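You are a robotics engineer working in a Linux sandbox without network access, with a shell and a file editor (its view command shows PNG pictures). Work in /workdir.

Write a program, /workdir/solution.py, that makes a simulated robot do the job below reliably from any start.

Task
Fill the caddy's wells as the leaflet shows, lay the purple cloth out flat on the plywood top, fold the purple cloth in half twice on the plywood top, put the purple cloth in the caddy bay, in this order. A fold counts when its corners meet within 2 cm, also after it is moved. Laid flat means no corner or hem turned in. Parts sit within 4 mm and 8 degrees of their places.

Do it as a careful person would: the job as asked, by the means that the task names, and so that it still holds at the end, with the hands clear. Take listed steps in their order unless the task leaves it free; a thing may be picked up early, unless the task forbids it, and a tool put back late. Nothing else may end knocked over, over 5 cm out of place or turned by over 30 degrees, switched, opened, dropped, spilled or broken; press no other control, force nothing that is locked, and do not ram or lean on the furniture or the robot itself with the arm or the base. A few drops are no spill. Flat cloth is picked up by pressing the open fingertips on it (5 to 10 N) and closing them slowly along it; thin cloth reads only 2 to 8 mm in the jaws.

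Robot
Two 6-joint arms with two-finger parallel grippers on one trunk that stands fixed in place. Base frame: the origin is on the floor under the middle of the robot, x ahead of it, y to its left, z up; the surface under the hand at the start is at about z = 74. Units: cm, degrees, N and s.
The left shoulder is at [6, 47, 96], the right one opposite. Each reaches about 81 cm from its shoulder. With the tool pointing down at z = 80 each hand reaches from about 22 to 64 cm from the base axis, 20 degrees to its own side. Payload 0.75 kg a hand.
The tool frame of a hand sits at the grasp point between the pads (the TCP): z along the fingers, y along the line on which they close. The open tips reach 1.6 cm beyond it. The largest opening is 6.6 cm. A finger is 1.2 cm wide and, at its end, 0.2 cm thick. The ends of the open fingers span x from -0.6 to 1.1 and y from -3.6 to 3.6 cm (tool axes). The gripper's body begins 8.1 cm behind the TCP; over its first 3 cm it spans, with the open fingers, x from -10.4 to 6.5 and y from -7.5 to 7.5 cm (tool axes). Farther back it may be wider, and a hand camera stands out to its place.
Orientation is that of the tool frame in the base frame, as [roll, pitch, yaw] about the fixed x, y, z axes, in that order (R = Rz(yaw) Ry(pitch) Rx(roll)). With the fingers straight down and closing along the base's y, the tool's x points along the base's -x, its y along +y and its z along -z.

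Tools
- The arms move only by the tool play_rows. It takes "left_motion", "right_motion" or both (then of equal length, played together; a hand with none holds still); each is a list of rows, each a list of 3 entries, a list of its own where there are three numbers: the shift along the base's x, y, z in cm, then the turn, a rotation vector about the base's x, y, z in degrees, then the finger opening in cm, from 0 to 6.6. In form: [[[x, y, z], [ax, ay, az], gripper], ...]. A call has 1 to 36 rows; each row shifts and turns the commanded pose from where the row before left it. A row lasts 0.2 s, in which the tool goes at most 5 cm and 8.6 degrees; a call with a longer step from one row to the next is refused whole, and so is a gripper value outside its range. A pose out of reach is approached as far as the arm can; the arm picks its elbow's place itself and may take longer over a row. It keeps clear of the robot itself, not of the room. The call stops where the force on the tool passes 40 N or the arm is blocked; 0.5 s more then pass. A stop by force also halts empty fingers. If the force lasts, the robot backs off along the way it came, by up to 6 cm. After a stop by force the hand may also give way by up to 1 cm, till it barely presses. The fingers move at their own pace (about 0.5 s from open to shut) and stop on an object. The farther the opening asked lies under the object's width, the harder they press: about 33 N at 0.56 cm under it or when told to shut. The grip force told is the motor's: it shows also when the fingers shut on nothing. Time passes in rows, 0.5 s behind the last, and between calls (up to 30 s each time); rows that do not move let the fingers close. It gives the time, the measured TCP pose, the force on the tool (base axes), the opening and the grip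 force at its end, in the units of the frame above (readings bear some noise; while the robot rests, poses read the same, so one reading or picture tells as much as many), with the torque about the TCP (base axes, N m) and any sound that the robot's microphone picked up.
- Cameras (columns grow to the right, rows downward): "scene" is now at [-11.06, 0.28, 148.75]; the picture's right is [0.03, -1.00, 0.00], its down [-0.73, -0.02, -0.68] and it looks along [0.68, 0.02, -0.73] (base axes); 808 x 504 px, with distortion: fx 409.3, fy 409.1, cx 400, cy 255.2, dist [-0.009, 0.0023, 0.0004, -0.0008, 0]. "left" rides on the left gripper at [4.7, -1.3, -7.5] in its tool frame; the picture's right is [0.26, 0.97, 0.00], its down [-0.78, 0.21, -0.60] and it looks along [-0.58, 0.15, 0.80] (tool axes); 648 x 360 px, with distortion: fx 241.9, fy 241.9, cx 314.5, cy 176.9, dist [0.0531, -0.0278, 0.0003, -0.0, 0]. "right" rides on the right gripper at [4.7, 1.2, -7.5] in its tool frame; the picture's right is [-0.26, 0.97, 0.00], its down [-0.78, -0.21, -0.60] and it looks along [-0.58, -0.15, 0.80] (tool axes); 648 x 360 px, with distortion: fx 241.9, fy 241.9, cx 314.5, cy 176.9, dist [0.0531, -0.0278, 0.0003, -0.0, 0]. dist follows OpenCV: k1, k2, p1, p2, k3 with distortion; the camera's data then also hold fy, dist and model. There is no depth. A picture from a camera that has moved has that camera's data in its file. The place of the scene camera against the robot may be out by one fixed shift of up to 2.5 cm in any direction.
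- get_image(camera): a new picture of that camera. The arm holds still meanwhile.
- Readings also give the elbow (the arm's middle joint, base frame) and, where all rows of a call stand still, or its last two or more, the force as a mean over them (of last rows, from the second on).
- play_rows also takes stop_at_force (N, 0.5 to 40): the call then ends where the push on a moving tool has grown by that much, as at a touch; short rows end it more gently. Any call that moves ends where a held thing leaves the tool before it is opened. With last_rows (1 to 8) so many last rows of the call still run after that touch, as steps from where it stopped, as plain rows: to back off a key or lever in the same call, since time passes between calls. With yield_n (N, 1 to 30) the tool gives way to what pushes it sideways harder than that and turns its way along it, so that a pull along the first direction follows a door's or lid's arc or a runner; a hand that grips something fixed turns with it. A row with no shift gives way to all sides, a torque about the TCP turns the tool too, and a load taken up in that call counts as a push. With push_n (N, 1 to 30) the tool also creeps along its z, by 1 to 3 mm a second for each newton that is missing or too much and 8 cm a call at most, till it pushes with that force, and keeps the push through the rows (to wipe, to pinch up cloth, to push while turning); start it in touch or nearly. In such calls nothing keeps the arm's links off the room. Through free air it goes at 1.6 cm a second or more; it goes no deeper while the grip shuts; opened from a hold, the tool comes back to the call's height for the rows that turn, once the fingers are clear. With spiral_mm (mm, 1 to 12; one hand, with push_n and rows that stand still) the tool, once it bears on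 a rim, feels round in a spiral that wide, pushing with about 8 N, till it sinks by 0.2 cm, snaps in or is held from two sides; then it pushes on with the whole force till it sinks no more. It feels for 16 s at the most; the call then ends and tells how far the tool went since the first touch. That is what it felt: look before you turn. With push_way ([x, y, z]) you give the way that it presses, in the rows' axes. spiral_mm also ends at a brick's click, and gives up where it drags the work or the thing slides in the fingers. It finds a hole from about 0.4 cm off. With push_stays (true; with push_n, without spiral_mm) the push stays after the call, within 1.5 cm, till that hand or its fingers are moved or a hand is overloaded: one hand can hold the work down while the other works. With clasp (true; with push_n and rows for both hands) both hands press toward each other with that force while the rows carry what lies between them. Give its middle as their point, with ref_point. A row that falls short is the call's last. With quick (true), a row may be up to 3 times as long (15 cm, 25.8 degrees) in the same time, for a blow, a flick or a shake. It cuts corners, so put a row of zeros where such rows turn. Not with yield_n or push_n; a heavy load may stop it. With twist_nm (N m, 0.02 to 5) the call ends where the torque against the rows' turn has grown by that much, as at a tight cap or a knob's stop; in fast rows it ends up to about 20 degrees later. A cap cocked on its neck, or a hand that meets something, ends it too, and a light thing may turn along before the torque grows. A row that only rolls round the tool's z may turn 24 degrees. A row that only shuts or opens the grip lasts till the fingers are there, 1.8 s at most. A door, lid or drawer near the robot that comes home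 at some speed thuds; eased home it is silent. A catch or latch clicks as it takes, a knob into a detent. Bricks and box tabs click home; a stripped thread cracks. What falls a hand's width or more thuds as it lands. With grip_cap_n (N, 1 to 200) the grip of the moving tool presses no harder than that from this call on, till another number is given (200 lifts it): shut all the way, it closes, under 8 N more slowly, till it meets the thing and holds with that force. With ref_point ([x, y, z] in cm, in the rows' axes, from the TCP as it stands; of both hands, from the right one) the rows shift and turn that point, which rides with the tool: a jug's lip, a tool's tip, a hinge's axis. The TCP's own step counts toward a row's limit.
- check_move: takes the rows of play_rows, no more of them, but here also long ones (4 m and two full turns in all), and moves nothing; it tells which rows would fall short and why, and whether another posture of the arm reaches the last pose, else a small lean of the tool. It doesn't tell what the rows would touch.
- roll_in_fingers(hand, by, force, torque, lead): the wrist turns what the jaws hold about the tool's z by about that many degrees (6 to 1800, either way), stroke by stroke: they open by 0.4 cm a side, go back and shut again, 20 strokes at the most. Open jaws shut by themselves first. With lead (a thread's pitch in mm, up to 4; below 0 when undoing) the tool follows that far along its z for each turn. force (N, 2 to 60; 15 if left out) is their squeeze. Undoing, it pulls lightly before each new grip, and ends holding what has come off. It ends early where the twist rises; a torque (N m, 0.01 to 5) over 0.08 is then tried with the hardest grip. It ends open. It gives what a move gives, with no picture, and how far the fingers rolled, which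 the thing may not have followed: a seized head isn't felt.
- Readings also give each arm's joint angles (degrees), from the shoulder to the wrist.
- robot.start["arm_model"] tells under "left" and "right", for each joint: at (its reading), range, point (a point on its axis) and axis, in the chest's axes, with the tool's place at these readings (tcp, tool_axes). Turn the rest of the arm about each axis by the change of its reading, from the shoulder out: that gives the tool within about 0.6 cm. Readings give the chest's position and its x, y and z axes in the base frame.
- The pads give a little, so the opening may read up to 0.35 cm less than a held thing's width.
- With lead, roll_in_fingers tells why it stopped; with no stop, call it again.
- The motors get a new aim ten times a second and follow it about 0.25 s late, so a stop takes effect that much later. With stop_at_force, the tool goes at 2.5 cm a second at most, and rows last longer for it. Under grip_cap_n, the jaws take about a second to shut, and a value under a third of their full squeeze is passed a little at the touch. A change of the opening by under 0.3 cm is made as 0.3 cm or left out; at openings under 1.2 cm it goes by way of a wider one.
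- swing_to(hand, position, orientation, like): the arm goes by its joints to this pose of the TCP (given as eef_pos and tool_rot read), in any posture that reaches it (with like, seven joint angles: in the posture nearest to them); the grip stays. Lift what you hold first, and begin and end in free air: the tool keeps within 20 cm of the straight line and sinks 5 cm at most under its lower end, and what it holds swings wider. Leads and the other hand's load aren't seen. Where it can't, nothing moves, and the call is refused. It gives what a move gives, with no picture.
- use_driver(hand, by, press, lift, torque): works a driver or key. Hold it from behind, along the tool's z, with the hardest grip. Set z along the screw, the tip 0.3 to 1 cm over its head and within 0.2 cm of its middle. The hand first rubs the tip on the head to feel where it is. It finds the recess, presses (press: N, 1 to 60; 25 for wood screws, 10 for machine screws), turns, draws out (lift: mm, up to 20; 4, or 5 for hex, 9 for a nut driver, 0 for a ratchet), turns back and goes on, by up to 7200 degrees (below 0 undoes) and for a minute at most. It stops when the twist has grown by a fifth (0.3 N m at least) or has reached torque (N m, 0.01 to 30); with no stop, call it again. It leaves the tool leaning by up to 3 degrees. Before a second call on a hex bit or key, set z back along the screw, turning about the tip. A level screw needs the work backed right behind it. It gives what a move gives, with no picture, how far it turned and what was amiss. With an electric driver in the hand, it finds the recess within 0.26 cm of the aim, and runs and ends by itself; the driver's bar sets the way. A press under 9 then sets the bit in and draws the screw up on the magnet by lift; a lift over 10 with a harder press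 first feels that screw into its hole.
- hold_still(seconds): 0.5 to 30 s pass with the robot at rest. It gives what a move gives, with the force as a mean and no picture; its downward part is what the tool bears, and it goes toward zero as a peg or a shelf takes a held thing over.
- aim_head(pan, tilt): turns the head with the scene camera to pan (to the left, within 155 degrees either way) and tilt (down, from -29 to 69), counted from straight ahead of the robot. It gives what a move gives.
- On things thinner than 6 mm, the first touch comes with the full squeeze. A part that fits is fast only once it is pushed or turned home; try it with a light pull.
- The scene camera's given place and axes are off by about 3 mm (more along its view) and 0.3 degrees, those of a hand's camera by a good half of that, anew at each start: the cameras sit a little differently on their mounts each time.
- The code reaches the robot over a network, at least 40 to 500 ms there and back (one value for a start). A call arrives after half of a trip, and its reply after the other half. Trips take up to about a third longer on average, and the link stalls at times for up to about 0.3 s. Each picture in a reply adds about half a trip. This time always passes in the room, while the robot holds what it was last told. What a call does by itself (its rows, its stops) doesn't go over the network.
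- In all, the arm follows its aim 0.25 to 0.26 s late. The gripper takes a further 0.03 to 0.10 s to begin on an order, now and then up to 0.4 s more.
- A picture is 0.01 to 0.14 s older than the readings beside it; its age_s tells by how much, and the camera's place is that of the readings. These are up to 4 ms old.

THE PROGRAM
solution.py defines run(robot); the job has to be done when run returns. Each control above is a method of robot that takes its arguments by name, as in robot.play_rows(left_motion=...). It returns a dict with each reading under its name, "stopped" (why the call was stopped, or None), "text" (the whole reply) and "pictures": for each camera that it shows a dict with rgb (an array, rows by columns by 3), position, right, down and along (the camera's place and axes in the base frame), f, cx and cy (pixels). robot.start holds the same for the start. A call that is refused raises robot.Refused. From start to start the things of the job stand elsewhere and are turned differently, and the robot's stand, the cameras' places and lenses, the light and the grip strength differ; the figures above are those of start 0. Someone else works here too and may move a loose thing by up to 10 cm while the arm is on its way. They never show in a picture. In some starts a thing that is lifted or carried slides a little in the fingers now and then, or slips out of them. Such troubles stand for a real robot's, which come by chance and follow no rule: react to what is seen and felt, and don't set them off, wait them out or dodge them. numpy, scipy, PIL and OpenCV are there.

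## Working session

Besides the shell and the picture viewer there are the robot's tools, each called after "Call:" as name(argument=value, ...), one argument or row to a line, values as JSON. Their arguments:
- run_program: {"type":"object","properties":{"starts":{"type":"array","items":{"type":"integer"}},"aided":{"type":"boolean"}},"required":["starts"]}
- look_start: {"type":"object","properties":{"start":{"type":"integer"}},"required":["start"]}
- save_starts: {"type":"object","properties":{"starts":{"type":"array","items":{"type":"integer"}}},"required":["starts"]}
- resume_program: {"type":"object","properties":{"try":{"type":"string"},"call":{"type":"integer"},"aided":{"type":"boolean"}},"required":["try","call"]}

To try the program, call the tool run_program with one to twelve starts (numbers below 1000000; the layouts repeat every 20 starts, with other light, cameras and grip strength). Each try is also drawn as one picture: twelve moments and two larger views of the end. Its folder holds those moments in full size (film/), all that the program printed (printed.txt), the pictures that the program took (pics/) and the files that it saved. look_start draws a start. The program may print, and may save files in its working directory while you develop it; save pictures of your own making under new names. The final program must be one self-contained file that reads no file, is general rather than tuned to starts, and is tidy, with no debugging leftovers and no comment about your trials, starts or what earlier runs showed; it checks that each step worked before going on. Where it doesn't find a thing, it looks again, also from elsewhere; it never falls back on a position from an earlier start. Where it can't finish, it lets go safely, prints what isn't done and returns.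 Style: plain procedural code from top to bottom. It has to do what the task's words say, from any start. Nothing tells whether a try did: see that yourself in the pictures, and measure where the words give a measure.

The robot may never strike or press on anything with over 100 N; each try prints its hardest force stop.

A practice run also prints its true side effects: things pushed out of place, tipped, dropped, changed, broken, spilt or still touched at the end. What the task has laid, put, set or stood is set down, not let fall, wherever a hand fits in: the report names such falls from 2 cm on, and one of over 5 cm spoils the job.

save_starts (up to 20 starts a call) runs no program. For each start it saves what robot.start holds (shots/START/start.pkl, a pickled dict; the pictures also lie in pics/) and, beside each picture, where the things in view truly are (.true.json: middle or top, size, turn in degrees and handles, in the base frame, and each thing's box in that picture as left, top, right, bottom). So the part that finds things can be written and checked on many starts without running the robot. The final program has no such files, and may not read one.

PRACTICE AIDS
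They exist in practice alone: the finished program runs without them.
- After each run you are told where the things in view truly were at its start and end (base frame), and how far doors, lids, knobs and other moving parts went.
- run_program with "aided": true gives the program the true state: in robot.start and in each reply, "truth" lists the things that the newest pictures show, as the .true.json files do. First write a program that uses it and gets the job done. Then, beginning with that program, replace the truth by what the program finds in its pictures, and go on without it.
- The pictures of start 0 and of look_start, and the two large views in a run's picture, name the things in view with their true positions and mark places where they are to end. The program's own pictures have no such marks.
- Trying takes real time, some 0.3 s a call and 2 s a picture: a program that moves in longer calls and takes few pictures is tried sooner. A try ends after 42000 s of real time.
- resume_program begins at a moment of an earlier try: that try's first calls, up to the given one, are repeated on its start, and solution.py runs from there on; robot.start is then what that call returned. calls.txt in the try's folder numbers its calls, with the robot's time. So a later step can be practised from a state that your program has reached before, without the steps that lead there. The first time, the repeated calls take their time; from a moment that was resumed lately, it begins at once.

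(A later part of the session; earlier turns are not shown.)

```bash
cd /workdir; cat src/clothsee.py exp_common.py exp_common2.py exp_common3.py
```

```text
# -------------------------------------------------------- seeing the cloth

CLOTH_SIDE = 30.0


def tints(cam, neutral):
    """Red and blue against green, as logarithms, with the camera's colour cast taken out."""
    rgb = cv2.GaussianBlur(cam["rgb"].astype(np.float32), (0, 0), 0.7) + 4
    return np.log(rgb[..., [0, 2]] / rgb[..., 1:2]) - neutral


def neutral_of(cam):
    """The camera's colour cast, read from the grey things in the picture."""
    values = tints(cam, 0)[::3, ::3].reshape(-1, 2)
    neutral = np.zeros(2)
    for width in (0.2, 0.12, 0.08):
        near = values[np.linalg.norm(values - neutral, axis=1) < width]
        if len(near) > 100:
            neutral = np.median(near, 0)
    return neutral.astype(np.float32)


def purple_mask(cam):
    """The pixels of the largest purple thing in the picture."""
    red, blue = np.moveaxis(tints(cam, neutral_of(cam)), 2, 0)
    loose = cv2.morphologyEx(((blue > 0.08) & (red > 0.03)).astype(np.uint8), cv2.MORPH_OPEN, np.ones((2, 2), np.uint8))
    loose = np.roll(loose, (-1, -1), (0, 1)) | loose
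    loose &= ((blue > 0.08) & (red > 0.03))
    count, labels = cv2.connectedComponents(cv2.morphologyEx(loose, cv2.MORPH_CLOSE, np.ones((3, 3), np.uint8)))
    sure = np.bincount(labels[(blue > 0.3) & (red > 0.14) & (red < blue + 0.15)], minlength=count)
    sure[0] = 0
    return ndimage.binary_fill_holes((sure > max(40, 0.15 * sure.max()))[labels]).astype(np.uint8)


def outline_of(cam, z):
    """The cloth's outline on the level plane z: points 0.25 cm apart, anticlockwise; None if it isn't in view."""
    smooth = cv2.GaussianBlur(cv2.resize(purple_mask(cam) * 255, None, fx=3, fy=3, interpolation=cv2.INTER_LINEAR), (0, 0), 1.2)
    contours, _ = cv2.findContours((smooth > 110).astype(np.uint8), cv2.RETR_EXTERNAL, cv2.CHAIN_APPROX_NONE)
    if not contours:
        return None
    points = on_plane(cam, (max(contours, key=cv2.contourArea)[:, 0] - 1) / 3, z)[:, :2]
    if cv2.contourArea(points.astype(np.float32), True) < 0:
        points = points[::-1]
    points = ndimage.gaussian_filter1d(points, 1.5, axis=0, mode="wrap")
    along = np.r_[0, np.cumsum(np.linalg.norm(np.roll(points, -1, 0) - points, axis=1))]
    steps = np.arange(0, along[-1], 0.25)
    return np.stack([np.interp(steps, along[:-1], points[:, k], period=along[-1]) for k in (0, 1)], 1)


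def area_of(outline):
    return cv2.contourArea(outline.astype(np.float32))


def middle_of(outline):
    moments = cv2.moments(outline.astype(np.float32))
    return np.array([moments["m10"], moments["m01"]]) / max(moments["m00"], 1e-6)


def tips_of(outline, arm=3.5, bluntest=142):
    """The outline's outward corners: place, opening angle and the direction into the cloth."""
    span = int(arm / 0.25)
    ahead, behind = np.roll(outline, -span, 0) - outline, np.roll(outline, span, 0) - outline
    angle = np.degrees(np.arctan2(ahead[:, 0] * behind[:, 1] - ahead[:, 1] * behind[:, 0], np.sum(ahead * behind, 1))) % 360
    found = np.flatnonzero((angle == ndimage.minimum_filter1d(angle, span + 1, mode="wrap")) & (angle < bluntest))
    return [{"xy": outline[k], "angle": float(angle[k]), "inward": heading(ahead[k]) + angle[k] / 2, "index": int(k)}
            for k in found]


def turned(points, deg):
    return np.asarray(points, float) @ rot_z(deg)[:2, :2].T


def box_corners(middle, yaw, size):
    return middle + turned(np.array([[1, 1], [-1, 1], [-1, -1], [1, -1]]) * np.asarray(size) / 2, yaw)


def fit_square(outline):
    """Where the cloth would lie with its flaps opened: middle, yaw, and the length of outline that runs on its hems."""
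    tangent = np.roll(outline, -4, 0) - np.roll(outline, 4, 0)
    tangent /= np.maximum(np.linalg.norm(tangent, axis=1, keepdims=True), 1e-6)
    half = CLOTH_SIDE / 2
    best = (-np.inf,)
    for yaw in np.arange(-45, 45, 1.0):
        points, along = turned(outline, -yaw), np.abs(turned(tangent, -yaw))
        score, middle = 0.0, []
        for axis in (0, 1):
            low, high = points[:, axis].min(), points[:, axis].max()
            shifts = np.r_[low + half + np.arange(0, 1.6, 0.25), high - half - np.arange(0, 1.6, 0.25), (low + high) / 2]
            beyond = np.abs(points[:, axis] - shifts[:, None]) - half
            merit = 0.25 * np.sum(np.exp(-(beyond / 0.7) ** 2) * (along[:, axis] < 0.3) - np.clip(beyond - 0.8, 0, 3), 1)
            score += merit.max()
            middle.append(shifts[np.argmax(merit)])
        best = max(best, (score, yaw, *middle))
    return turned(best[2:], best[1]), best[1], best[0]


def gaps_of(outline, middle, yaw):
    """The parts of the square that the cloth doesn't cover, deepest first: depth, the deepest point and the fold's middle."""
    cell = 0.2
    count = int(CLOTH_SIDE / cell)
    covered = np.zeros((count, count), np.uint8)
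    cv2.fillPoly(covered, [(turned(outline - middle, -yaw)[:, ::-1] / cell + count / 2 - 0.5).round().astype(np.int32)], 1)
    depth = cv2.distanceTransform(1 - covered, cv2.DIST_L2, 5) * cell
    labels, found = ndimage.label(depth > 0.9)
    gaps = []
    for label in range(1, found + 1):
        cells = np.argwhere(labels == label)
        depths = depth[labels == label]
        points = middle + turned((cells + 0.5 - count / 2) * cell, yaw)
        gaps.append({"depth": float(depths.max()), "far": points[np.argmax(depths)], "area": len(cells) * cell ** 2,
                     "middle": np.average(points, 0, depths)})
    return sorted(gaps, key=lambda gap: -gap["depth"])

H = 'left'


def true_corners(job):
    return np.array(job['robot'].truth['purple cloth']['own_corners']) + job['shift']


def see(job, tag):
    move(job, H, [leaning(job, H, np.array([33.0, 58, 106]), job.get('az', 0))], step=4.8, turn=8)
    o = outline_of(scene_look(job), job['table'] + 0.3)
    if o is None:
        park(job, H); o = outline_of(scene_look(job), job['table'] + 0.3)
    if o is None: return None
    t = job['robot'].truth['purple cloth']; c = true_corners(job)
    note('SEE', tag, 'open', t['lies_open'], 'area', area_of(o) / CLOTH_SIDE ** 2, 'top', t['top_z'], c.round(1), 'sides', np.linalg.norm(c - np.roll(c, 1, 0), axis=1).round(1))
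    return o


def pose_cost(job, xy, rot):
    pos = at_height(xy, job['table']) - rot @ TIP
    q = joints_at(job, H, pos, rot)
    mount = pos + rot @ np.array([-14, 0, -11.0])
    return 0.05 * abs(q[5]) + 20 * max(0, 3 - joint_margin(q)) + 8 * max(0, 23 - mount[0]) + 8 * max(0, 79 - mount[2])


def pinch_rot(job, xy, ridge, slack=(0, 15, -15, 30, -30, 50, -50, 70, -70)):
    best = (np.inf,)
    for tilt in (0, 8, -8, 16, -16, 24, -24, 32):
        for off in slack:
            for flip in (0, 180):
                rot = tool_rot(ridge + off + flip, tilt)
                cost = abs(tilt) + 0.5 * abs(off) + pose_cost(job, xy, rot)
                if cost < best[0]:
                    best = (cost, rot, wrap(ridge + off + flip))
    return best[1], best[2]


def hand_outline(job, xy, rot):
    pos = at_height(xy, job['table']) + rot @ np.array([1.5, 0, -12.0])
    move(job, H, [(pos, rot)], grip=FULL_OPEN, step=4.8, turn=8, rest=1)
    cam = hand_look(job, H)
    o = outline_of(cam, job['table'] + 0.3)
    if o is None:
        return None, None
    cam['hidden'] = cv2.dilate(cam['hidden'], np.ones((7, 7), np.uint8))
    ok = visible(cam, project(cam, np.c_[o, np.full(len(o), job['table'] + 0.3)]))
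    return o, ndimage.minimum_filter1d(ok, 9, mode='wrap')


def closer_tip(job, tip):
    o, ok = hand_outline(job, tip['xy'], pinch_rot(job, tip['xy'], tip['inward'])[0])
    good = [] if o is None else [(np.linalg.norm(k['xy'] - tip['xy']) + abs(wrap(k['inward'] - tip['inward'])) / 20 + k['angle'] / 50, k['index'], k) for k in tips_of(o, 3, 150) if ok[k['index']]]
    if not good or min(good)[0] > 12:
        note('no closer tip'); return tip
    note('closer', min(good)[2]['xy'] - tip['xy'])
    return min(good)[2]


def closer_edge(job, xy, inward, rot):
    o, ok = hand_outline(job, xy, rot)
    if o is None: return xy
    rel = turned(o - xy, -inward)
    near = ok & (np.abs(rel[:, 1]) < 1.0) & (np.abs(rel[:, 0]) < 4)
    if not near.any(): note('no closer edge'); return xy
    note('closer edge', np.median(rel[near, 0]))
    return xy + direction(inward) * np.median(rel[near, 0])


def held(job, xy, height, az):
    pos, rot = leaning(job, H, at_height(xy, job['table'] + height + 1.5), az)
    return leaning(job, H, at_height(xy, job['table'] + height) - rot @ TIP, az)


def carry(job, poses, **options):
    for _ in range(3):
        if not move(job, H, poses, **options) or job[H]['opening'] < 0.08:
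            break
        here = tool_pose(job, H)[0]
        k = int(np.argmin([np.linalg.norm(p[0] - here) for p in poses]))
        poses = poses[min(k + (k + 1 < len(poses) and np.linalg.norm(poses[k + 1][0] - here) < np.linalg.norm(poses[k + 1][0] - poses[k][0])), len(poses) - 1):]
    note('carried', job[H]['opening'])
    return job[H]['opening'] > 0.08


def let_go(job, back, opening=3.5):
    set_grip(job, H, opening, 1)
    pos, rot = aimed_pose(job, H)
    move(job, H, [(pos + at_height(direction(back) * 1.5, 2.5), rot), (pos + at_height(direction(back) * 2, 11), rot)])
    job['az'] = float(np.clip(heading(-rot[:, 0]), -100, 100))


def pinch(job, xy_for, rot, openings):
    for attempt, opening in enumerate(openings):
        xy = xy_for(opening)
        pos = at_height(xy, job['table']) - rot @ TIP
        pos[2] += abs(rot[2, 0]) * 0.5
        move(job, H, [(pos + (4 if attempt == 0 else 1.8) * UP, rot), (pos + 0.2 * UP, rot)], grip=opening, step=2.5)
        t0 = job['time']
        play(job, H, still_rows(opening, 2) + [(np.zeros(3), np.zeros(3), g) for g in np.linspace(opening, 0, 6)[1:]] + still_rows(0, 1), push_n=6, push_way=[0, 0, -1])
        if job[H]['grip'] > 0 or job[H]['opening'] > 1.2: set_grip(job, H, 0, 1)
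        note('pinch', attempt, 'from', opening, xy, 'pressed', tool_pose(job, H)[0] - pos, 'opening', job[H]['opening'], 'dt', job['time'] - t0)
        if job[H]['opening'] > 0.08:
            return xy
        move(job, H, [(pos + 1.8 * UP, rot)])
        set_grip(job, H, FULL_OPEN, 1)
    move(job, H, [(pos + 9 * UP, rot)], grip=FULL_OPEN)
    return None


def bay_of(job):
    return job['caddy']['pos'][:2] - [6.4, 0]


def hand_free(job, xy):
    bay = bay_of(job)
    leaflet = np.linalg.norm(np.maximum([bay[0] + 28 - xy[0], xy[1] - bay[1] - 32], 0))
    return (xy[0] >= max(29, bay[0] - 11) and 25 < np.linalg.norm(xy - SHOULDER[H][:2]) < 68 and bay[1] + 17 < xy[1] < bay[1] + 71 and leaflet > 5)


def outside(job, o):
    x, y = (o - bay_of(job)).T
    return np.max([np.maximum(-13.6, 21 - bay_of(job)[0]) - x, y - 74, np.minimum(11 - y, 23 - x), np.minimum(x - 31, 32 - y)])


def room(job, o, xy, way, need):
    limit = max(outside(job, o) + 0.3, 1.0)
    free = [d for d in np.arange(0, need + 0.1, 1.0) if hand_free(job, xy + direction(way) * d) and outside(job, o + direction(way) * d) <= limit]
    return max(free, default=0.0)




def tc(job):
    return true_corners(job)[:, :2]


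def tip_of(job, hand):
    pos, rot = tool_pose(job, hand)
    return pos + rot @ TIP


def peek(job, tag, hands=(), scene=False):
    for hand in hands: hand_look(job, hand)
    if scene or not hands: scene_look(job)
    note('PEEK', tag, 'L', tip_of(job, 'left').round(1), job['left']['opening'], 'R', tip_of(job, 'right').round(1), job['right']['opening'], true_corners(job).round(1))


def tip_at(job, hand, xy, height, az):
    """Pose with the fingertips at this place, leaning outward as little as possible."""
    tip = at_height(xy, job['table'] + height)
    outward = at_height(unit(tip[:2] - SHOULDER[hand][:2]), 0)
    best = (-np.inf, None)
    for lean in list(range(0, 88, 3)) + [-8, -16]:
        rot = rot_vec(np.cross(outward, UP) * lean) @ tool_rot(az)
        pos = tip - rot @ TIP
        q = joints_at(job, hand, pos, rot)
        margin = min(joint_margin(q), 0.6 * (q[2] - 0))
        if margin > 1:
            return pos, rot
        best = max(best, (margin, lean, pos, rot), key=lambda choice: choice[0])
    note('tip_at short', hand, tip, az, best[:2])
    return best[2:]


def scoop_plan(job, hand, corner, inward, opening, prefer):
    """Closing direction and the inner fingertip's place for a pinch at a corner."""
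    best = (np.inf,)
    hems = np.array([direction(inward + 45), direction(inward - 45)])
    for off in range(-75, 76, 5):
        u = direction(inward + off)
        along = hems @ u
        k = int(np.argmax(along))
        co = np.zeros(2)
        co[k] = (opening - 0.4) * along[k]
        co[1 - k] = max(1.0, (opening - 0.4) * along[1 - k])
        inner = corner + co @ hems
        for side in (90, -90):
            az = wrap(inward + off + side)
            for tilt in range(-32, 33, 4):
                rot = tool_rot(az, tilt)
                cost = abs(tilt) * 0.5 + abs(wrap(inward + off - prefer)) * 0.2
                if cost > best[0]: continue
                for xy in (inner, inner - u * opening / 2):
                    pos = at_height(xy, job['table']) - rot @ TIP
                    q = joints_at(job, hand, pos, rot)
                    mount = pos + rot @ np.array([-14, 0, -11.0])
                    cost += 0.03 * abs(q[5]) + 10 * max(0, 3 - joint_margin(q)) + 4 * max(0, 23 - mount[0]) + 4 * max(0, 79 - mount[2])
                if cost < best[0]:
                    best = (cost, u, inner, rot, az, tilt, co[::-1])
    note('scoop plan', hand, best[0], 'u', heading(best[1]), 'inner', best[2], 'az', best[4], 'tilt', best[5], 'co', best[6])
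    return best[1:]


def scoop(job, hand, corner, inward, opening, prefer, anchored=1.0):
    u, inner, rot, az, tilt, co = scoop_plan(job, hand, corner, inward, opening, prefer)
    pos = at_height(inner - u * opening / 2, job['table'] + abs(rot[2, 0]) * 0.5) - rot @ TIP
    here = aimed_pose(job, hand)
    move(job, hand, [tip_at(job, hand, inner, 14, az), (pos - rot[:, 2] * 4 + UP, rot)], grip=opening, step=4.5, turn=8)
    move(job, hand, [(pos + 0.2 * UP, rot)], grip=opening, step=2.5, rest=1)
    peek(job, 'down', [hand])
    shift = at_height(u * anchored * opening / 2 / 5, 0)
    play(job, hand, still_rows(opening, 2) + [(shift, np.zeros(3), g) for g in np.linspace(opening, 0, 6)[1:]] + still_rows(0, 1), push_n=6, push_way=[0, 0, -1])
    if job[hand]['grip'] > 0 or job[hand]['opening'] > 1.2: set_grip(job, hand, 0, 1)
    peek(job, 'pinched', [hand])
    return {'co': co, 'az': az, 'inward': inward}


def pair(job, grips, hem, right_corner, height, slack=0.6):
    """Poses for both hands with the hem along this heading and the right corner here; co = (across the hem, along it)."""
    along, across = direction(hem), direction(hem - 90)
    r, l = grips['right'], grips['left']
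    xr = right_corner + across * r['co'][0] + along * (r['co'][1] + slack / 2)
    xl = right_corner + across * l['co'][1] + along * (29.6 - l['co'][0] - slack / 2)
    return {'right': tip_at(job, 'right', xr, height, wrap(r['az'] + hem - 45 - r['inward'])),
            'left': tip_at(job, 'left', xl, height, wrap(l['az'] + hem - 135 - l['inward']))}


def go(job, pairs, **options):
    stopped = move_together(job, {h: [p[h] for p in pairs] for h in HANDS}, **options)
    note('go', [[round(joint_margin(joints_at(job, h, *p[h]))) for p in pairs] for h in HANDS], job['left']['opening'], job['right']['opening'], stopped)


def release(job, opening):
    play_together(job, {h: still_rows(opening, 2) for h in HANDS})
    peek(job, 'opened', HANDS)
    paths = {}
    for h in HANDS:
        pos, rot = aimed_pose(job, h)
        paths[h] = [(pos - rot[:, 2] * 3 + UP, rot), (pos - rot[:, 2] * 11 + 2 * UP, rot)]
    move_together(job, paths, step=3, rest=1)
    play_together(job, {h: still_rows(FULL_OPEN, 1) for h in HANDS})
    peek(job, 'released', HANDS, True)


def take_pair(job, a, b):
    c = tc(job)
    hem = heading(c[b] - c[a])
    grips = {'right': scoop(job, 'right', c[a], hem - 45, 4.6, hem - 60)}
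    c = tc(job)
    grips['left'] = scoop(job, 'left', c[b], hem - 135, 4.6, hem - 120)
    return grips, hem, tip_of(job, 'right')[:2] - direction(hem - 90) * grips['right']['co'][0] - direction(hem) * grips['right']['co'][1]


def slide(job, xy, end):
    rot, az = pinch_rot(job, xy, heading(end - xy))
    a, b = held(job, xy, 0.3, az), held(job, end, 0.3, az)
    move(job, H, [(a[0] + 8 * UP, a[1])], grip=0, step=4.5)
    move(job, H, [(a[0] + 3 * UP, a[1]), a], grip=0, step=2.5)
    move(job, H, [a, a, b], step=2.2, rest=1, push_n=6, push_way=[0, 0, -1])
    pos, rot = tool_pose(job, H)
    move(job, H, [(pos + 10 * UP, rot)])




def level_pinch(job, hand, xy, closing, slack=(0,)):
    best = (np.inf,)
    for off in slack:
        for side in ((90, -90) if hand == 'left' else (-90,)):
            az = wrap(closing + off + side)
            for tilt in range(-32, 33, 4):
                rot = tool_rot(az, tilt)
                pos = at_height(xy, job['table'] + abs(rot[2, 0]) * 0.5) - rot @ TIP
                q = joints_at(job, hand, pos, rot)
                mount = pos + rot @ np.array([-14, 0, -11.0])
                cost = 0.5 * abs(tilt) + abs(off) + 0.03 * abs(q[5]) + 10 * max(0, 4 - joint_margin(q)) + 4 * max(0, 23 - mount[0]) + 4 * max(0, 79 - mount[2])
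                if cost < best[0]:
                    best = (cost, pos, rot, az, tilt)
    note('level pinch', hand, xy, best[0], best[3:])
    return best[1:4]


def pinch_at(job, poses, opening, force):
    move_together(job, {h: [(p - r[:, 2] * 9 + UP, r), (p - r[:, 2] * 3 + UP, r)] for h, (p, r, _) in poses.items()}, {h: opening for h in poses}, step=4.5, turn=8)
    move_together(job, {h: [(p + 0.2 * UP, r)] for h, (p, r, _) in poses.items()}, step=2.5, rest=1)
    peek(job, 'down', list(poses))
    z = np.zeros(3)
    play_together(job, {h: still_rows(opening, 2) + [(z, z, g) for g in np.linspace(opening, 0, 7)[1:]] + still_rows(0, 1) for h in poses}, push_n=force, push_way=[0, 0, -1])
    note(job['text'][:300])
    peek(job, 'pinched', list(poses))


def leave(job, hands, way, opening=3.0):
    play_together(job, {h: still_rows(opening, 2) for h in hands})
    peek(job, 'opened', hands)
    paths = {}
    for h in hands:
        pos, rot = aimed_pose(job, h)
        paths[h] = [(pos + at_height(direction(way) * 2, 1.5), rot), (pos + at_height(direction(way) * 4, 4), rot), (pos + at_height(direction(way) * 4, 2) - rot[:, 2] * 10, rot)]
    move_together(job, paths, step=2.5, rest=1)
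    play_together(job, {h: still_rows(FULL_OPEN, 1) for h in hands})
    peek(job, 'released', hands, True)
```

```bash
cd /workdir; cat exp_common4.py exp_common5.py exp_f7.py exp_f8.py
```

```text
HOLDS = [direction(45 + 90 * k) * 18.0 for k in range(4)] + [direction(90 * k) * 12.6 for k in range(4)]


def dragged(middle, yaw, hold, shift):
    """Where a flat cloth gets to when its point hold is drawn along shift."""
    arm = turned(hold, yaw)
    length, reach = np.linalg.norm(shift), np.linalg.norm(arm)
    off = wrap(heading(arm) - heading(shift))
    left = 2 * math.degrees(math.atan(math.tan(math.radians(off) / 2) * math.exp(-length * reach / (reach ** 2 + 11.5 ** 2))))
    yaw += left - off
    return middle + arm + shift - turned(hold, yaw), yaw, abs(off)


def square_up(job, middle, yaw, goal, goal_yaw):
    def allowed(m, y, hold, shift):
        start = m + turned(hold, y)
        if not (hand_free2(job, start) and hand_free2(job, start + shift)): return False
        return all(outside(job, box_corners(*dragged(m, y, hold, shift * s)[:2], (30, 30))) < max(2.0, outside(job, box_corners(m, y, (30, 30))) + 0.5) for s in (0.5, 1))

    def last(m, y):
        best = (np.linalg.norm(m - goal) + 0.6 * abs(wrap(y - goal_yaw, 90)), None)
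        for k, hold in enumerate(HOLDS):
            for quarter in (-90, 0, 90):
                shift = goal + turned(hold, y - wrap(y - goal_yaw, 90) + quarter) - m - turned(hold, y)
                m2, y2, off = dragged(m, y, hold, shift)
                cost = np.linalg.norm(m2 - goal) + 0.6 * abs(wrap(y2 - goal_yaw, 90)) + 1.5 + 0.03 * np.linalg.norm(shift)
                if off < (75 if k < 4 else 25) and cost < best[0] and allowed(m, y, hold, shift):
                    best = (cost, (hold, shift))
        return best
    best = last(middle, yaw)
    for k, hold in enumerate(HOLDS):
        for off in (range(-75, 76, 15) if k < 4 else (-20, 0, 20)):
            for length in (5, 8, 12, 16, 21, 27):
                shift = direction(heading(hold) + yaw + off) * length
                if allowed(middle, yaw, hold, shift):
                    cost = last(*dragged(middle, yaw, hold, shift)[:2])[0] + 1.5 + 0.03 * length
                    if cost < best[0]: best = (cost, (hold, shift))
    return best


def hand_free2(job, xy):
    bay = bay_of(job)
    leaflet = np.linalg.norm(np.maximum([bay[0] + 28 - xy[0], xy[1] - bay[1] - 32], 0))
    return (xy[0] >= max(29, bay[0] - 12) and 25 < np.linalg.norm(xy - SHOULDER[H][:2]) < 68 and bay[1] + 13.5 < xy[1] < bay[1] + 71 and leaflet > 5)


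def align(job, goal):
    for _ in range(4):
        o = see(job, 'align')
        middle, yaw, _ = fit_square(o)
        if np.linalg.norm(middle - goal) < 2.5 and abs(wrap(yaw, 90)) < 7: break
        cost, plan = square_up(job, middle, yaw, goal, 0)
        note('align', middle, yaw, cost, plan and (middle + turned(plan[0], yaw), plan[1], dragged(middle, yaw, *plan)))
        if plan is None: break
        start = middle + turned(plan[0], yaw)
        slide(job, start, start + plan[1])


def ordered(job):
    c = tc(job); m = c.mean(0)
    return [int(np.argmax((c - m) @ direction(a))) for a in (225, 135, 45, -45)]


def spread(job, hands, shifts, opening, force, extra=None):
    z = np.zeros(3)
    play_together(job, {h: still_rows(0, 2) + [(at_height(shifts[h], 0) / 6, z, g) for g in np.linspace(0, opening, 7)[1:]] + still_rows(opening, 1) for h in hands}, push_n=force, push_way=[0, 0, -1])
    peek(job, 'spread', hands)


def rise(job, hands):
    paths = {}
    for h in hands:
        pos, rot = tool_pose(job, h)
        paths[h] = [(pos + 2.5 * UP, rot), (pos + 3 * UP - rot[:, 2] * 9, rot)]
    move_together(job, paths, step=3, rest=1)
    peek(job, 'risen', hands, True)


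def fold_pf(job):
    a, b, e, d = ordered(job); c = tc(job)
    r, l = (c[a] + c[d]) / 2, (c[b] + c[e]) / 2
    line = unit(l - r); way = heading(line) + 90
    r, l = r + line * 1.2, l - line * 1.2
    poses = {'right': level_pinch(job, 'right', r, way), 'left': level_pinch(job, 'left', l, way)}
    pinch_at(job, poses, 6.0, 6)
    r, l = tip_of(job, 'right')[:2], tip_of(job, 'left')[:2]

    def both(s, z):
        return {h: tip_at(job, h, p + direction(way) * s, z, poses[h][2]) for h, p in (('right', r), ('left', l))}
    go(job, [both(0, 7), both(-3, 15)], step=2.5, rest=3)
    peek(job, 'hang', ['left'], True)
    go(job, [both(10, 3), both(12, 2.2)], step=2.0, rest=2)
    peek(job, 'laid', HANDS, True)
    play_together(job, {h: still_rows(2.0, 2) for h in HANDS})
    go(job, [both(13, 3.0), both(15, 4.5), both(15, 12)], step=2.0, rest=1)
    peek(job, 'left', HANDS, True)


def fold_fl(job):
    a, b, e, d = ordered(job); c = tc(job)
    line = unit(c[b] - c[a]); way = heading(line) + 90; back = -direction(way)
    w, flap = 5.6, 2.3
    r, l = c[a] + line * 1.2 + back * (flap + w / 2), c[b] - line * 1.2 + back * (flap + w / 2)
    poses = {'right': level_pinch(job, 'right', r, way), 'left': level_pinch(job, 'left', l, way)}
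    pinch_at(job, poses, w, 6)
    r, l = tip_of(job, 'right')[:2], tip_of(job, 'left')[:2]
    free = 29.3 - flap - w

    def both(s, z):
        return {h: tip_at(job, h, p + back * s, z, poses[h][2]) for h, p in (('right', r), ('left', l))}
    go(job, [both(0, 7), both(-3, free + 3.5)], step=3, rest=3)
    peek(job, 'hang', ['left'], True)
    go(job, [both(16, free - 15.5)], step=2.5, rest=2)
    peek(job, 'half', HANDS, True)
    c = tc(job)
    line = unit(c[e] - c[d]); back = direction(heading(line) - 90)
    r, l = c[d] + line * 1.2, c[e] - line * 1.2
    go(job, [both(flap + w + 2, 5), both(flap + w - 2.5, 3.8), both(flap + w + 0.5, 1.2)], step=1.5, rest=1)
    peek(job, 'over', HANDS)
    spread(job, HANDS, {h: -back * w / 2 for h in HANDS}, w, 4)
    rise(job, HANDS)


def second(job, flipped):
    c = tc(job); order = np.argsort(c[:, 1])
    right, left = c[order[:2]].mean(0), c[order[2:]].mean(0)
    o = job['o']; along = unit(right - left); across = direction(heading(along) + 90)
    across *= np.sign(across @ (middle_of(o) - left))
    w = 6.0
    xy = left + along * 1.1 + across * (2.0 + w / 2)
    poses = {H: level_pinch(job, H, xy, heading(across))}
    pinch_at(job, poses, w, 12)
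    az = poses[H][2]; xy = tip_of(job, H)[:2]
    at = lambda s, z: tip_at(job, H, xy + along * s, z, az)
    if not flipped:
        move(job, H, [at(2, 5), at(8, 10), at(14, 11)], step=2, rest=1); peek(job, 'top', [H], True)
        c = tc(job); right = c[order[:2]].mean(0); xy = right + across * (2.0 + w / 2)
        move(job, H, [at(-8, 8), at(-2.5, 4), at(-1.1, 1.5)], step=2, rest=1); peek(job, 'over', [H], True)
    else:
        move(job, H, [at(2, 8), at(6, 32)], step=3, rest=3); peek(job, 'hang', [H], True)
        move(job, H, [at(26, 12.5)], step=2.5, rest=2); peek(job, 'half', [H], True)
        c = tc(job); right = c[order[:2]].mean(0); xy = right + across * (2.0 + w / 2)
        move(job, H, [at(8, 7), at(3, 3.5), at(1.1, 1.5)], step=2, rest=1); peek(job, 'over', [H], True)
    spread(job, [H], {H: np.zeros(2)}, w, 8)
    rise(job, [H])




def resync(job, hands, gain=1.0):
    for h in hands:
        (pos, rot), (at, turn) = job[h]['aim'], job[h]['read']
        job[h]['aim'] = (pos + gain * (at - pos), rot_vec(gain * vec_rot(turn @ rot.T)) @ rot)


def grip_rows(start, end, count):
    return [(np.array([0, 0, 0.011 * (-1) ** k]), np.zeros(3), g) for k, g in enumerate(np.linspace(start, end, count + 1)[1:])]


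def surely(job, motions):
    for _ in range(3):
        stopped = play_together(job, motions)
        if not stopped: break
        motions = {h: still_rows(rows[-1][2], 1) for h, rows in motions.items()}


def press_pinch(job, poses, opening, depth, far=True):
    if far:
        move_together(job, {h: [(p - r[:, 2] * 9 + UP, r), (p - r[:, 2] * 1.5 + 1.5 * UP, r)] for h, (p, r, _) in poses.items()}, {h: opening for h in poses}, step=4.5, turn=8, rest=3)
    else:
        move_together(job, {h: [(p - r[:, 2] * 1.5 + 1.5 * UP, r)] for h, (p, r, _) in poses.items()}, {h: opening for h in poses}, step=2.5, rest=3)
    note('off', [(tool_pose(job, h)[0] - aimed_pose(job, h)[0]).round(1) for h in poses])
    resync(job, poses, 0.8)
    move_together(job, {h: [(p + 0.8 * UP, r), (p - depth * UP, r)] for h, (p, r, _) in poses.items()}, step=1.0, rest=2)
    c0 = tc(job)
    note('pressed', [((tool_pose(job, h)[0] - poses[h][0]).round(1), job[h]['force']) for h in poses])
    surely(job, {h: grip_rows(opening, 0, 8) + grip_rows(0, 0, 2) for h in poses})
    scene_look(job)
    note('GATHER', depth, (tc(job) - c0).round(1), [(job[h]['opening'], job[h]['force'], (tool_pose(job, h)[0] - poses[h][0]).round(1)) for h in poses])


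def travel(job, pairs, **options):
    for _ in range(4):
        stopped = move_together(job, {h: [p[h] for p in pairs] for h in pairs[0]}, **options)
        if not stopped: break
        h = next(iter(pairs[0])); here = tool_pose(job, h)[0]; pts = [p[h][0] for p in pairs]
        k = int(np.argmin([np.linalg.norm(p - here) for p in pts]))
        pairs = pairs[min(k + (k + 1 < len(pts) and np.linalg.norm(pts[k + 1] - here) < np.linalg.norm(pts[k + 1] - pts[k])), len(pts) - 1):]
    note('travel', [[round(joint_margin(joints_at(job, h, *p[h]))) for p in pairs] for h in pairs[0]], job['left']['opening'], job['right']['opening'], stopped)


def keep_tilt(job, hand, xy, height, rot):
    """Tips at this place with the pinch's orientation, leaning farther outward only as reach demands."""
    tip = at_height(xy, job['table'] + height)
    outward = at_height(unit(tip[:2] - SHOULDER[hand][:2]), 0)
    best = (-np.inf,)
    for lean in sorted(range(-30, 60, 3), key=abs):
        turned_rot = rot_vec(np.cross(outward, UP) * lean) @ rot
        pos = tip - turned_rot @ TIP
        margin = joint_margin(joints_at(job, hand, pos, turned_rot))
        if margin > 2: return pos, turned_rot
        if margin > best[0]: best = (margin, pos, turned_rot)
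    return best[1:]


def run(robot):
    robot = _Spy(robot)
    robot.get_image(camera='scene')
    job = resumed(robot)
    take_readings(job, robot.hold_still(seconds=0.5))
    resync(job, HANDS)
    for trial, depth in enumerate((1.6, 1.0, 1.6)):
        a, b, e, d = ordered(job); c = tc(job)
        r, l = (c[a] + c[d]) / 2, (c[b] + c[e]) / 2
        line = unit(l - r); way = heading(line) + 90
        r, l = r + line * 1.0, l - line * 1.0
        poses = {'right': level_pinch(job, 'right', r, way, (0, -8)), 'left': level_pinch(job, 'left', l, way)}
        poses['right'] = (poses['right'][0] + 0.4 * UP,) + poses['right'][1:]
        press_pinch(job, poses, 6.0, depth, trial == 0)
        if trial < 2:
            c0 = tc(job)
            surely(job, {h: grip_rows(1, 6.0, 6) + grip_rows(6, 6, 2) for h in poses})
            peek(job, 'spread')
    r, l = tip_of(job, 'right')[:2] - line * 0.4, tip_of(job, 'left')[:2] + line * 0.4

    def both(s, z):
        return {h: keep_tilt(job, h, p + direction(way) * s, z, poses[h][1]) for h, p in (('right', r), ('left', l))}
    travel(job, [both(0, 5.5)], step=2, rest=2)
    peek(job, 'tent', HANDS, True)
    travel(job, [both(0, 16), both(-9, 16), both(-7, 11.5)], step=2.5, rest=2)
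    peek(job, 'hang', HANDS, True)
    travel(job, [both(1, 9), both(11, 4), both(14, 2.6)], step=2.0, rest=2)
    peek(job, 'laid', HANDS, True)
    travel(job, [both(14.5, 1.2)], step=2.0, rest=1)
    play_together(job, {h: still_rows(2.0, 2) for h in HANDS})
    travel(job, [both(15, 3.4), both(16, 6), both(16, 10)], step=2.0, rest=1)
    play_together(job, {h: still_rows(6.6, 2) for h in HANDS})
    peek(job, 'left', HANDS, True)
    move(job, 'right', [tip_at(job, 'right', (30, -25), 25, 40)], step=4.8, turn=8)
    job['o'] = see(job, 'fold1')


def gaps(job, tag):
    c = true_corners(job)
    note('GAPS', tag, [round(float(np.linalg.norm(c[i] - c[j])), 1) for i, j in ((0, 3), (1, 2), (0, 1), (2, 3), (0, 2), (1, 3))], c.round(1))


def to_bay(job):
    o = see(job, 'before bay'); gaps(job, 'fold2')
    hand_outline(job, middle_of(o), pinch_rot(job, middle_of(o), 0)[0])
    park(job, 'left')
    bay = bay_of(job); m = middle_of(o)
    edge = o[np.abs(o[:, 0] - m[0]) < 2][:, 1].min()
    xy = np.array([m[0], max(edge + 2.0, bay[1] + 13.6)])
    R = 'right'
    pose = level_pinch(job, R, xy, 180, (0, -8, -16))
    move(job, R, [(pose[0] + [0, -8, 14], pose[1])], step=4.5, turn=8)
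    press_pinch(job, {R: (pose[0] + 0.4 * UP,) + pose[1:]}, 6.0, 1.5)
    at = lambda x, y, z: {R: tip_at(job, R, bay + [x, y], z, pose[2])}
    x0, y0 = xy - bay
    travel(job, [at(x0, y0, 8), at(0, 9, 9), at(0, 2, 7)], step=2, rest=1)
    peek(job, 'over', [R], True)
    travel(job, [at(0, -6.5, 4.5), at(0, -7, 2.0)], step=2, rest=1)
    peek(job, 'in', [R], True)
    surely(job, {R: grip_rows(0.5, 3.5, 3) + grip_rows(3.5, 3.5, 2)})
    travel(job, [at(0, -7, 12)], step=2, rest=1)
    set_grip(job, R, 6.6, 1)
    peek(job, 'left', [R])
    park(job, R)
    peek(job, 'end'); gaps(job, 'bay')


def run(robot):
    robot = _Spy(robot)
    robot.get_image(camera='scene')
    job = resumed(robot)
    take_readings(job, robot.hold_still(seconds=0.5))
    resync(job, HANDS)
    c = tc(job); order = np.argsort(c[:, 1])
    right, left = c[order[:2]].mean(0), c[order[2:]].mean(0)
    along = unit(right - left); across = direction(heading(along) - 90)
    xy = (right + left) / 2 + across * 7.2
    pose = level_pinch(job, H, xy, heading(along))
    press_pinch(job, {H: pose}, 6.0, 1.1)
    at = lambda p, z: {H: keep_tilt(job, H, p, z, pose[1])}
    travel(job, [at(xy, 5.5)], step=2, rest=2)
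    peek(job, 'tent', [H], True)
    end = bay_of(job) + [0, 13.0]
    travel(job, [at(xy, 16.5), at(end - along * 26, 16.5), at(end - along * 24, 11.5)], step=2.5, rest=2)
    peek(job, 'hang', [H], True)
    travel(job, [at(end - along * 14, 9), at(end - along * 4, 4), at(end - along, 2.4), at(end, 1.0)], step=2.0, rest=2)
    peek(job, 'laid', [H], True)
    surely(job, {H: grip_rows(0.5, 2.5, 3) + grip_rows(2.5, 2.5, 2)})
    travel(job, [at(end + along * 0.5, 3.4), at(end + along * 1.5, 6), at(end + along * 1.5, 10)], step=2.0, rest=1)
    to_bay(job)
```

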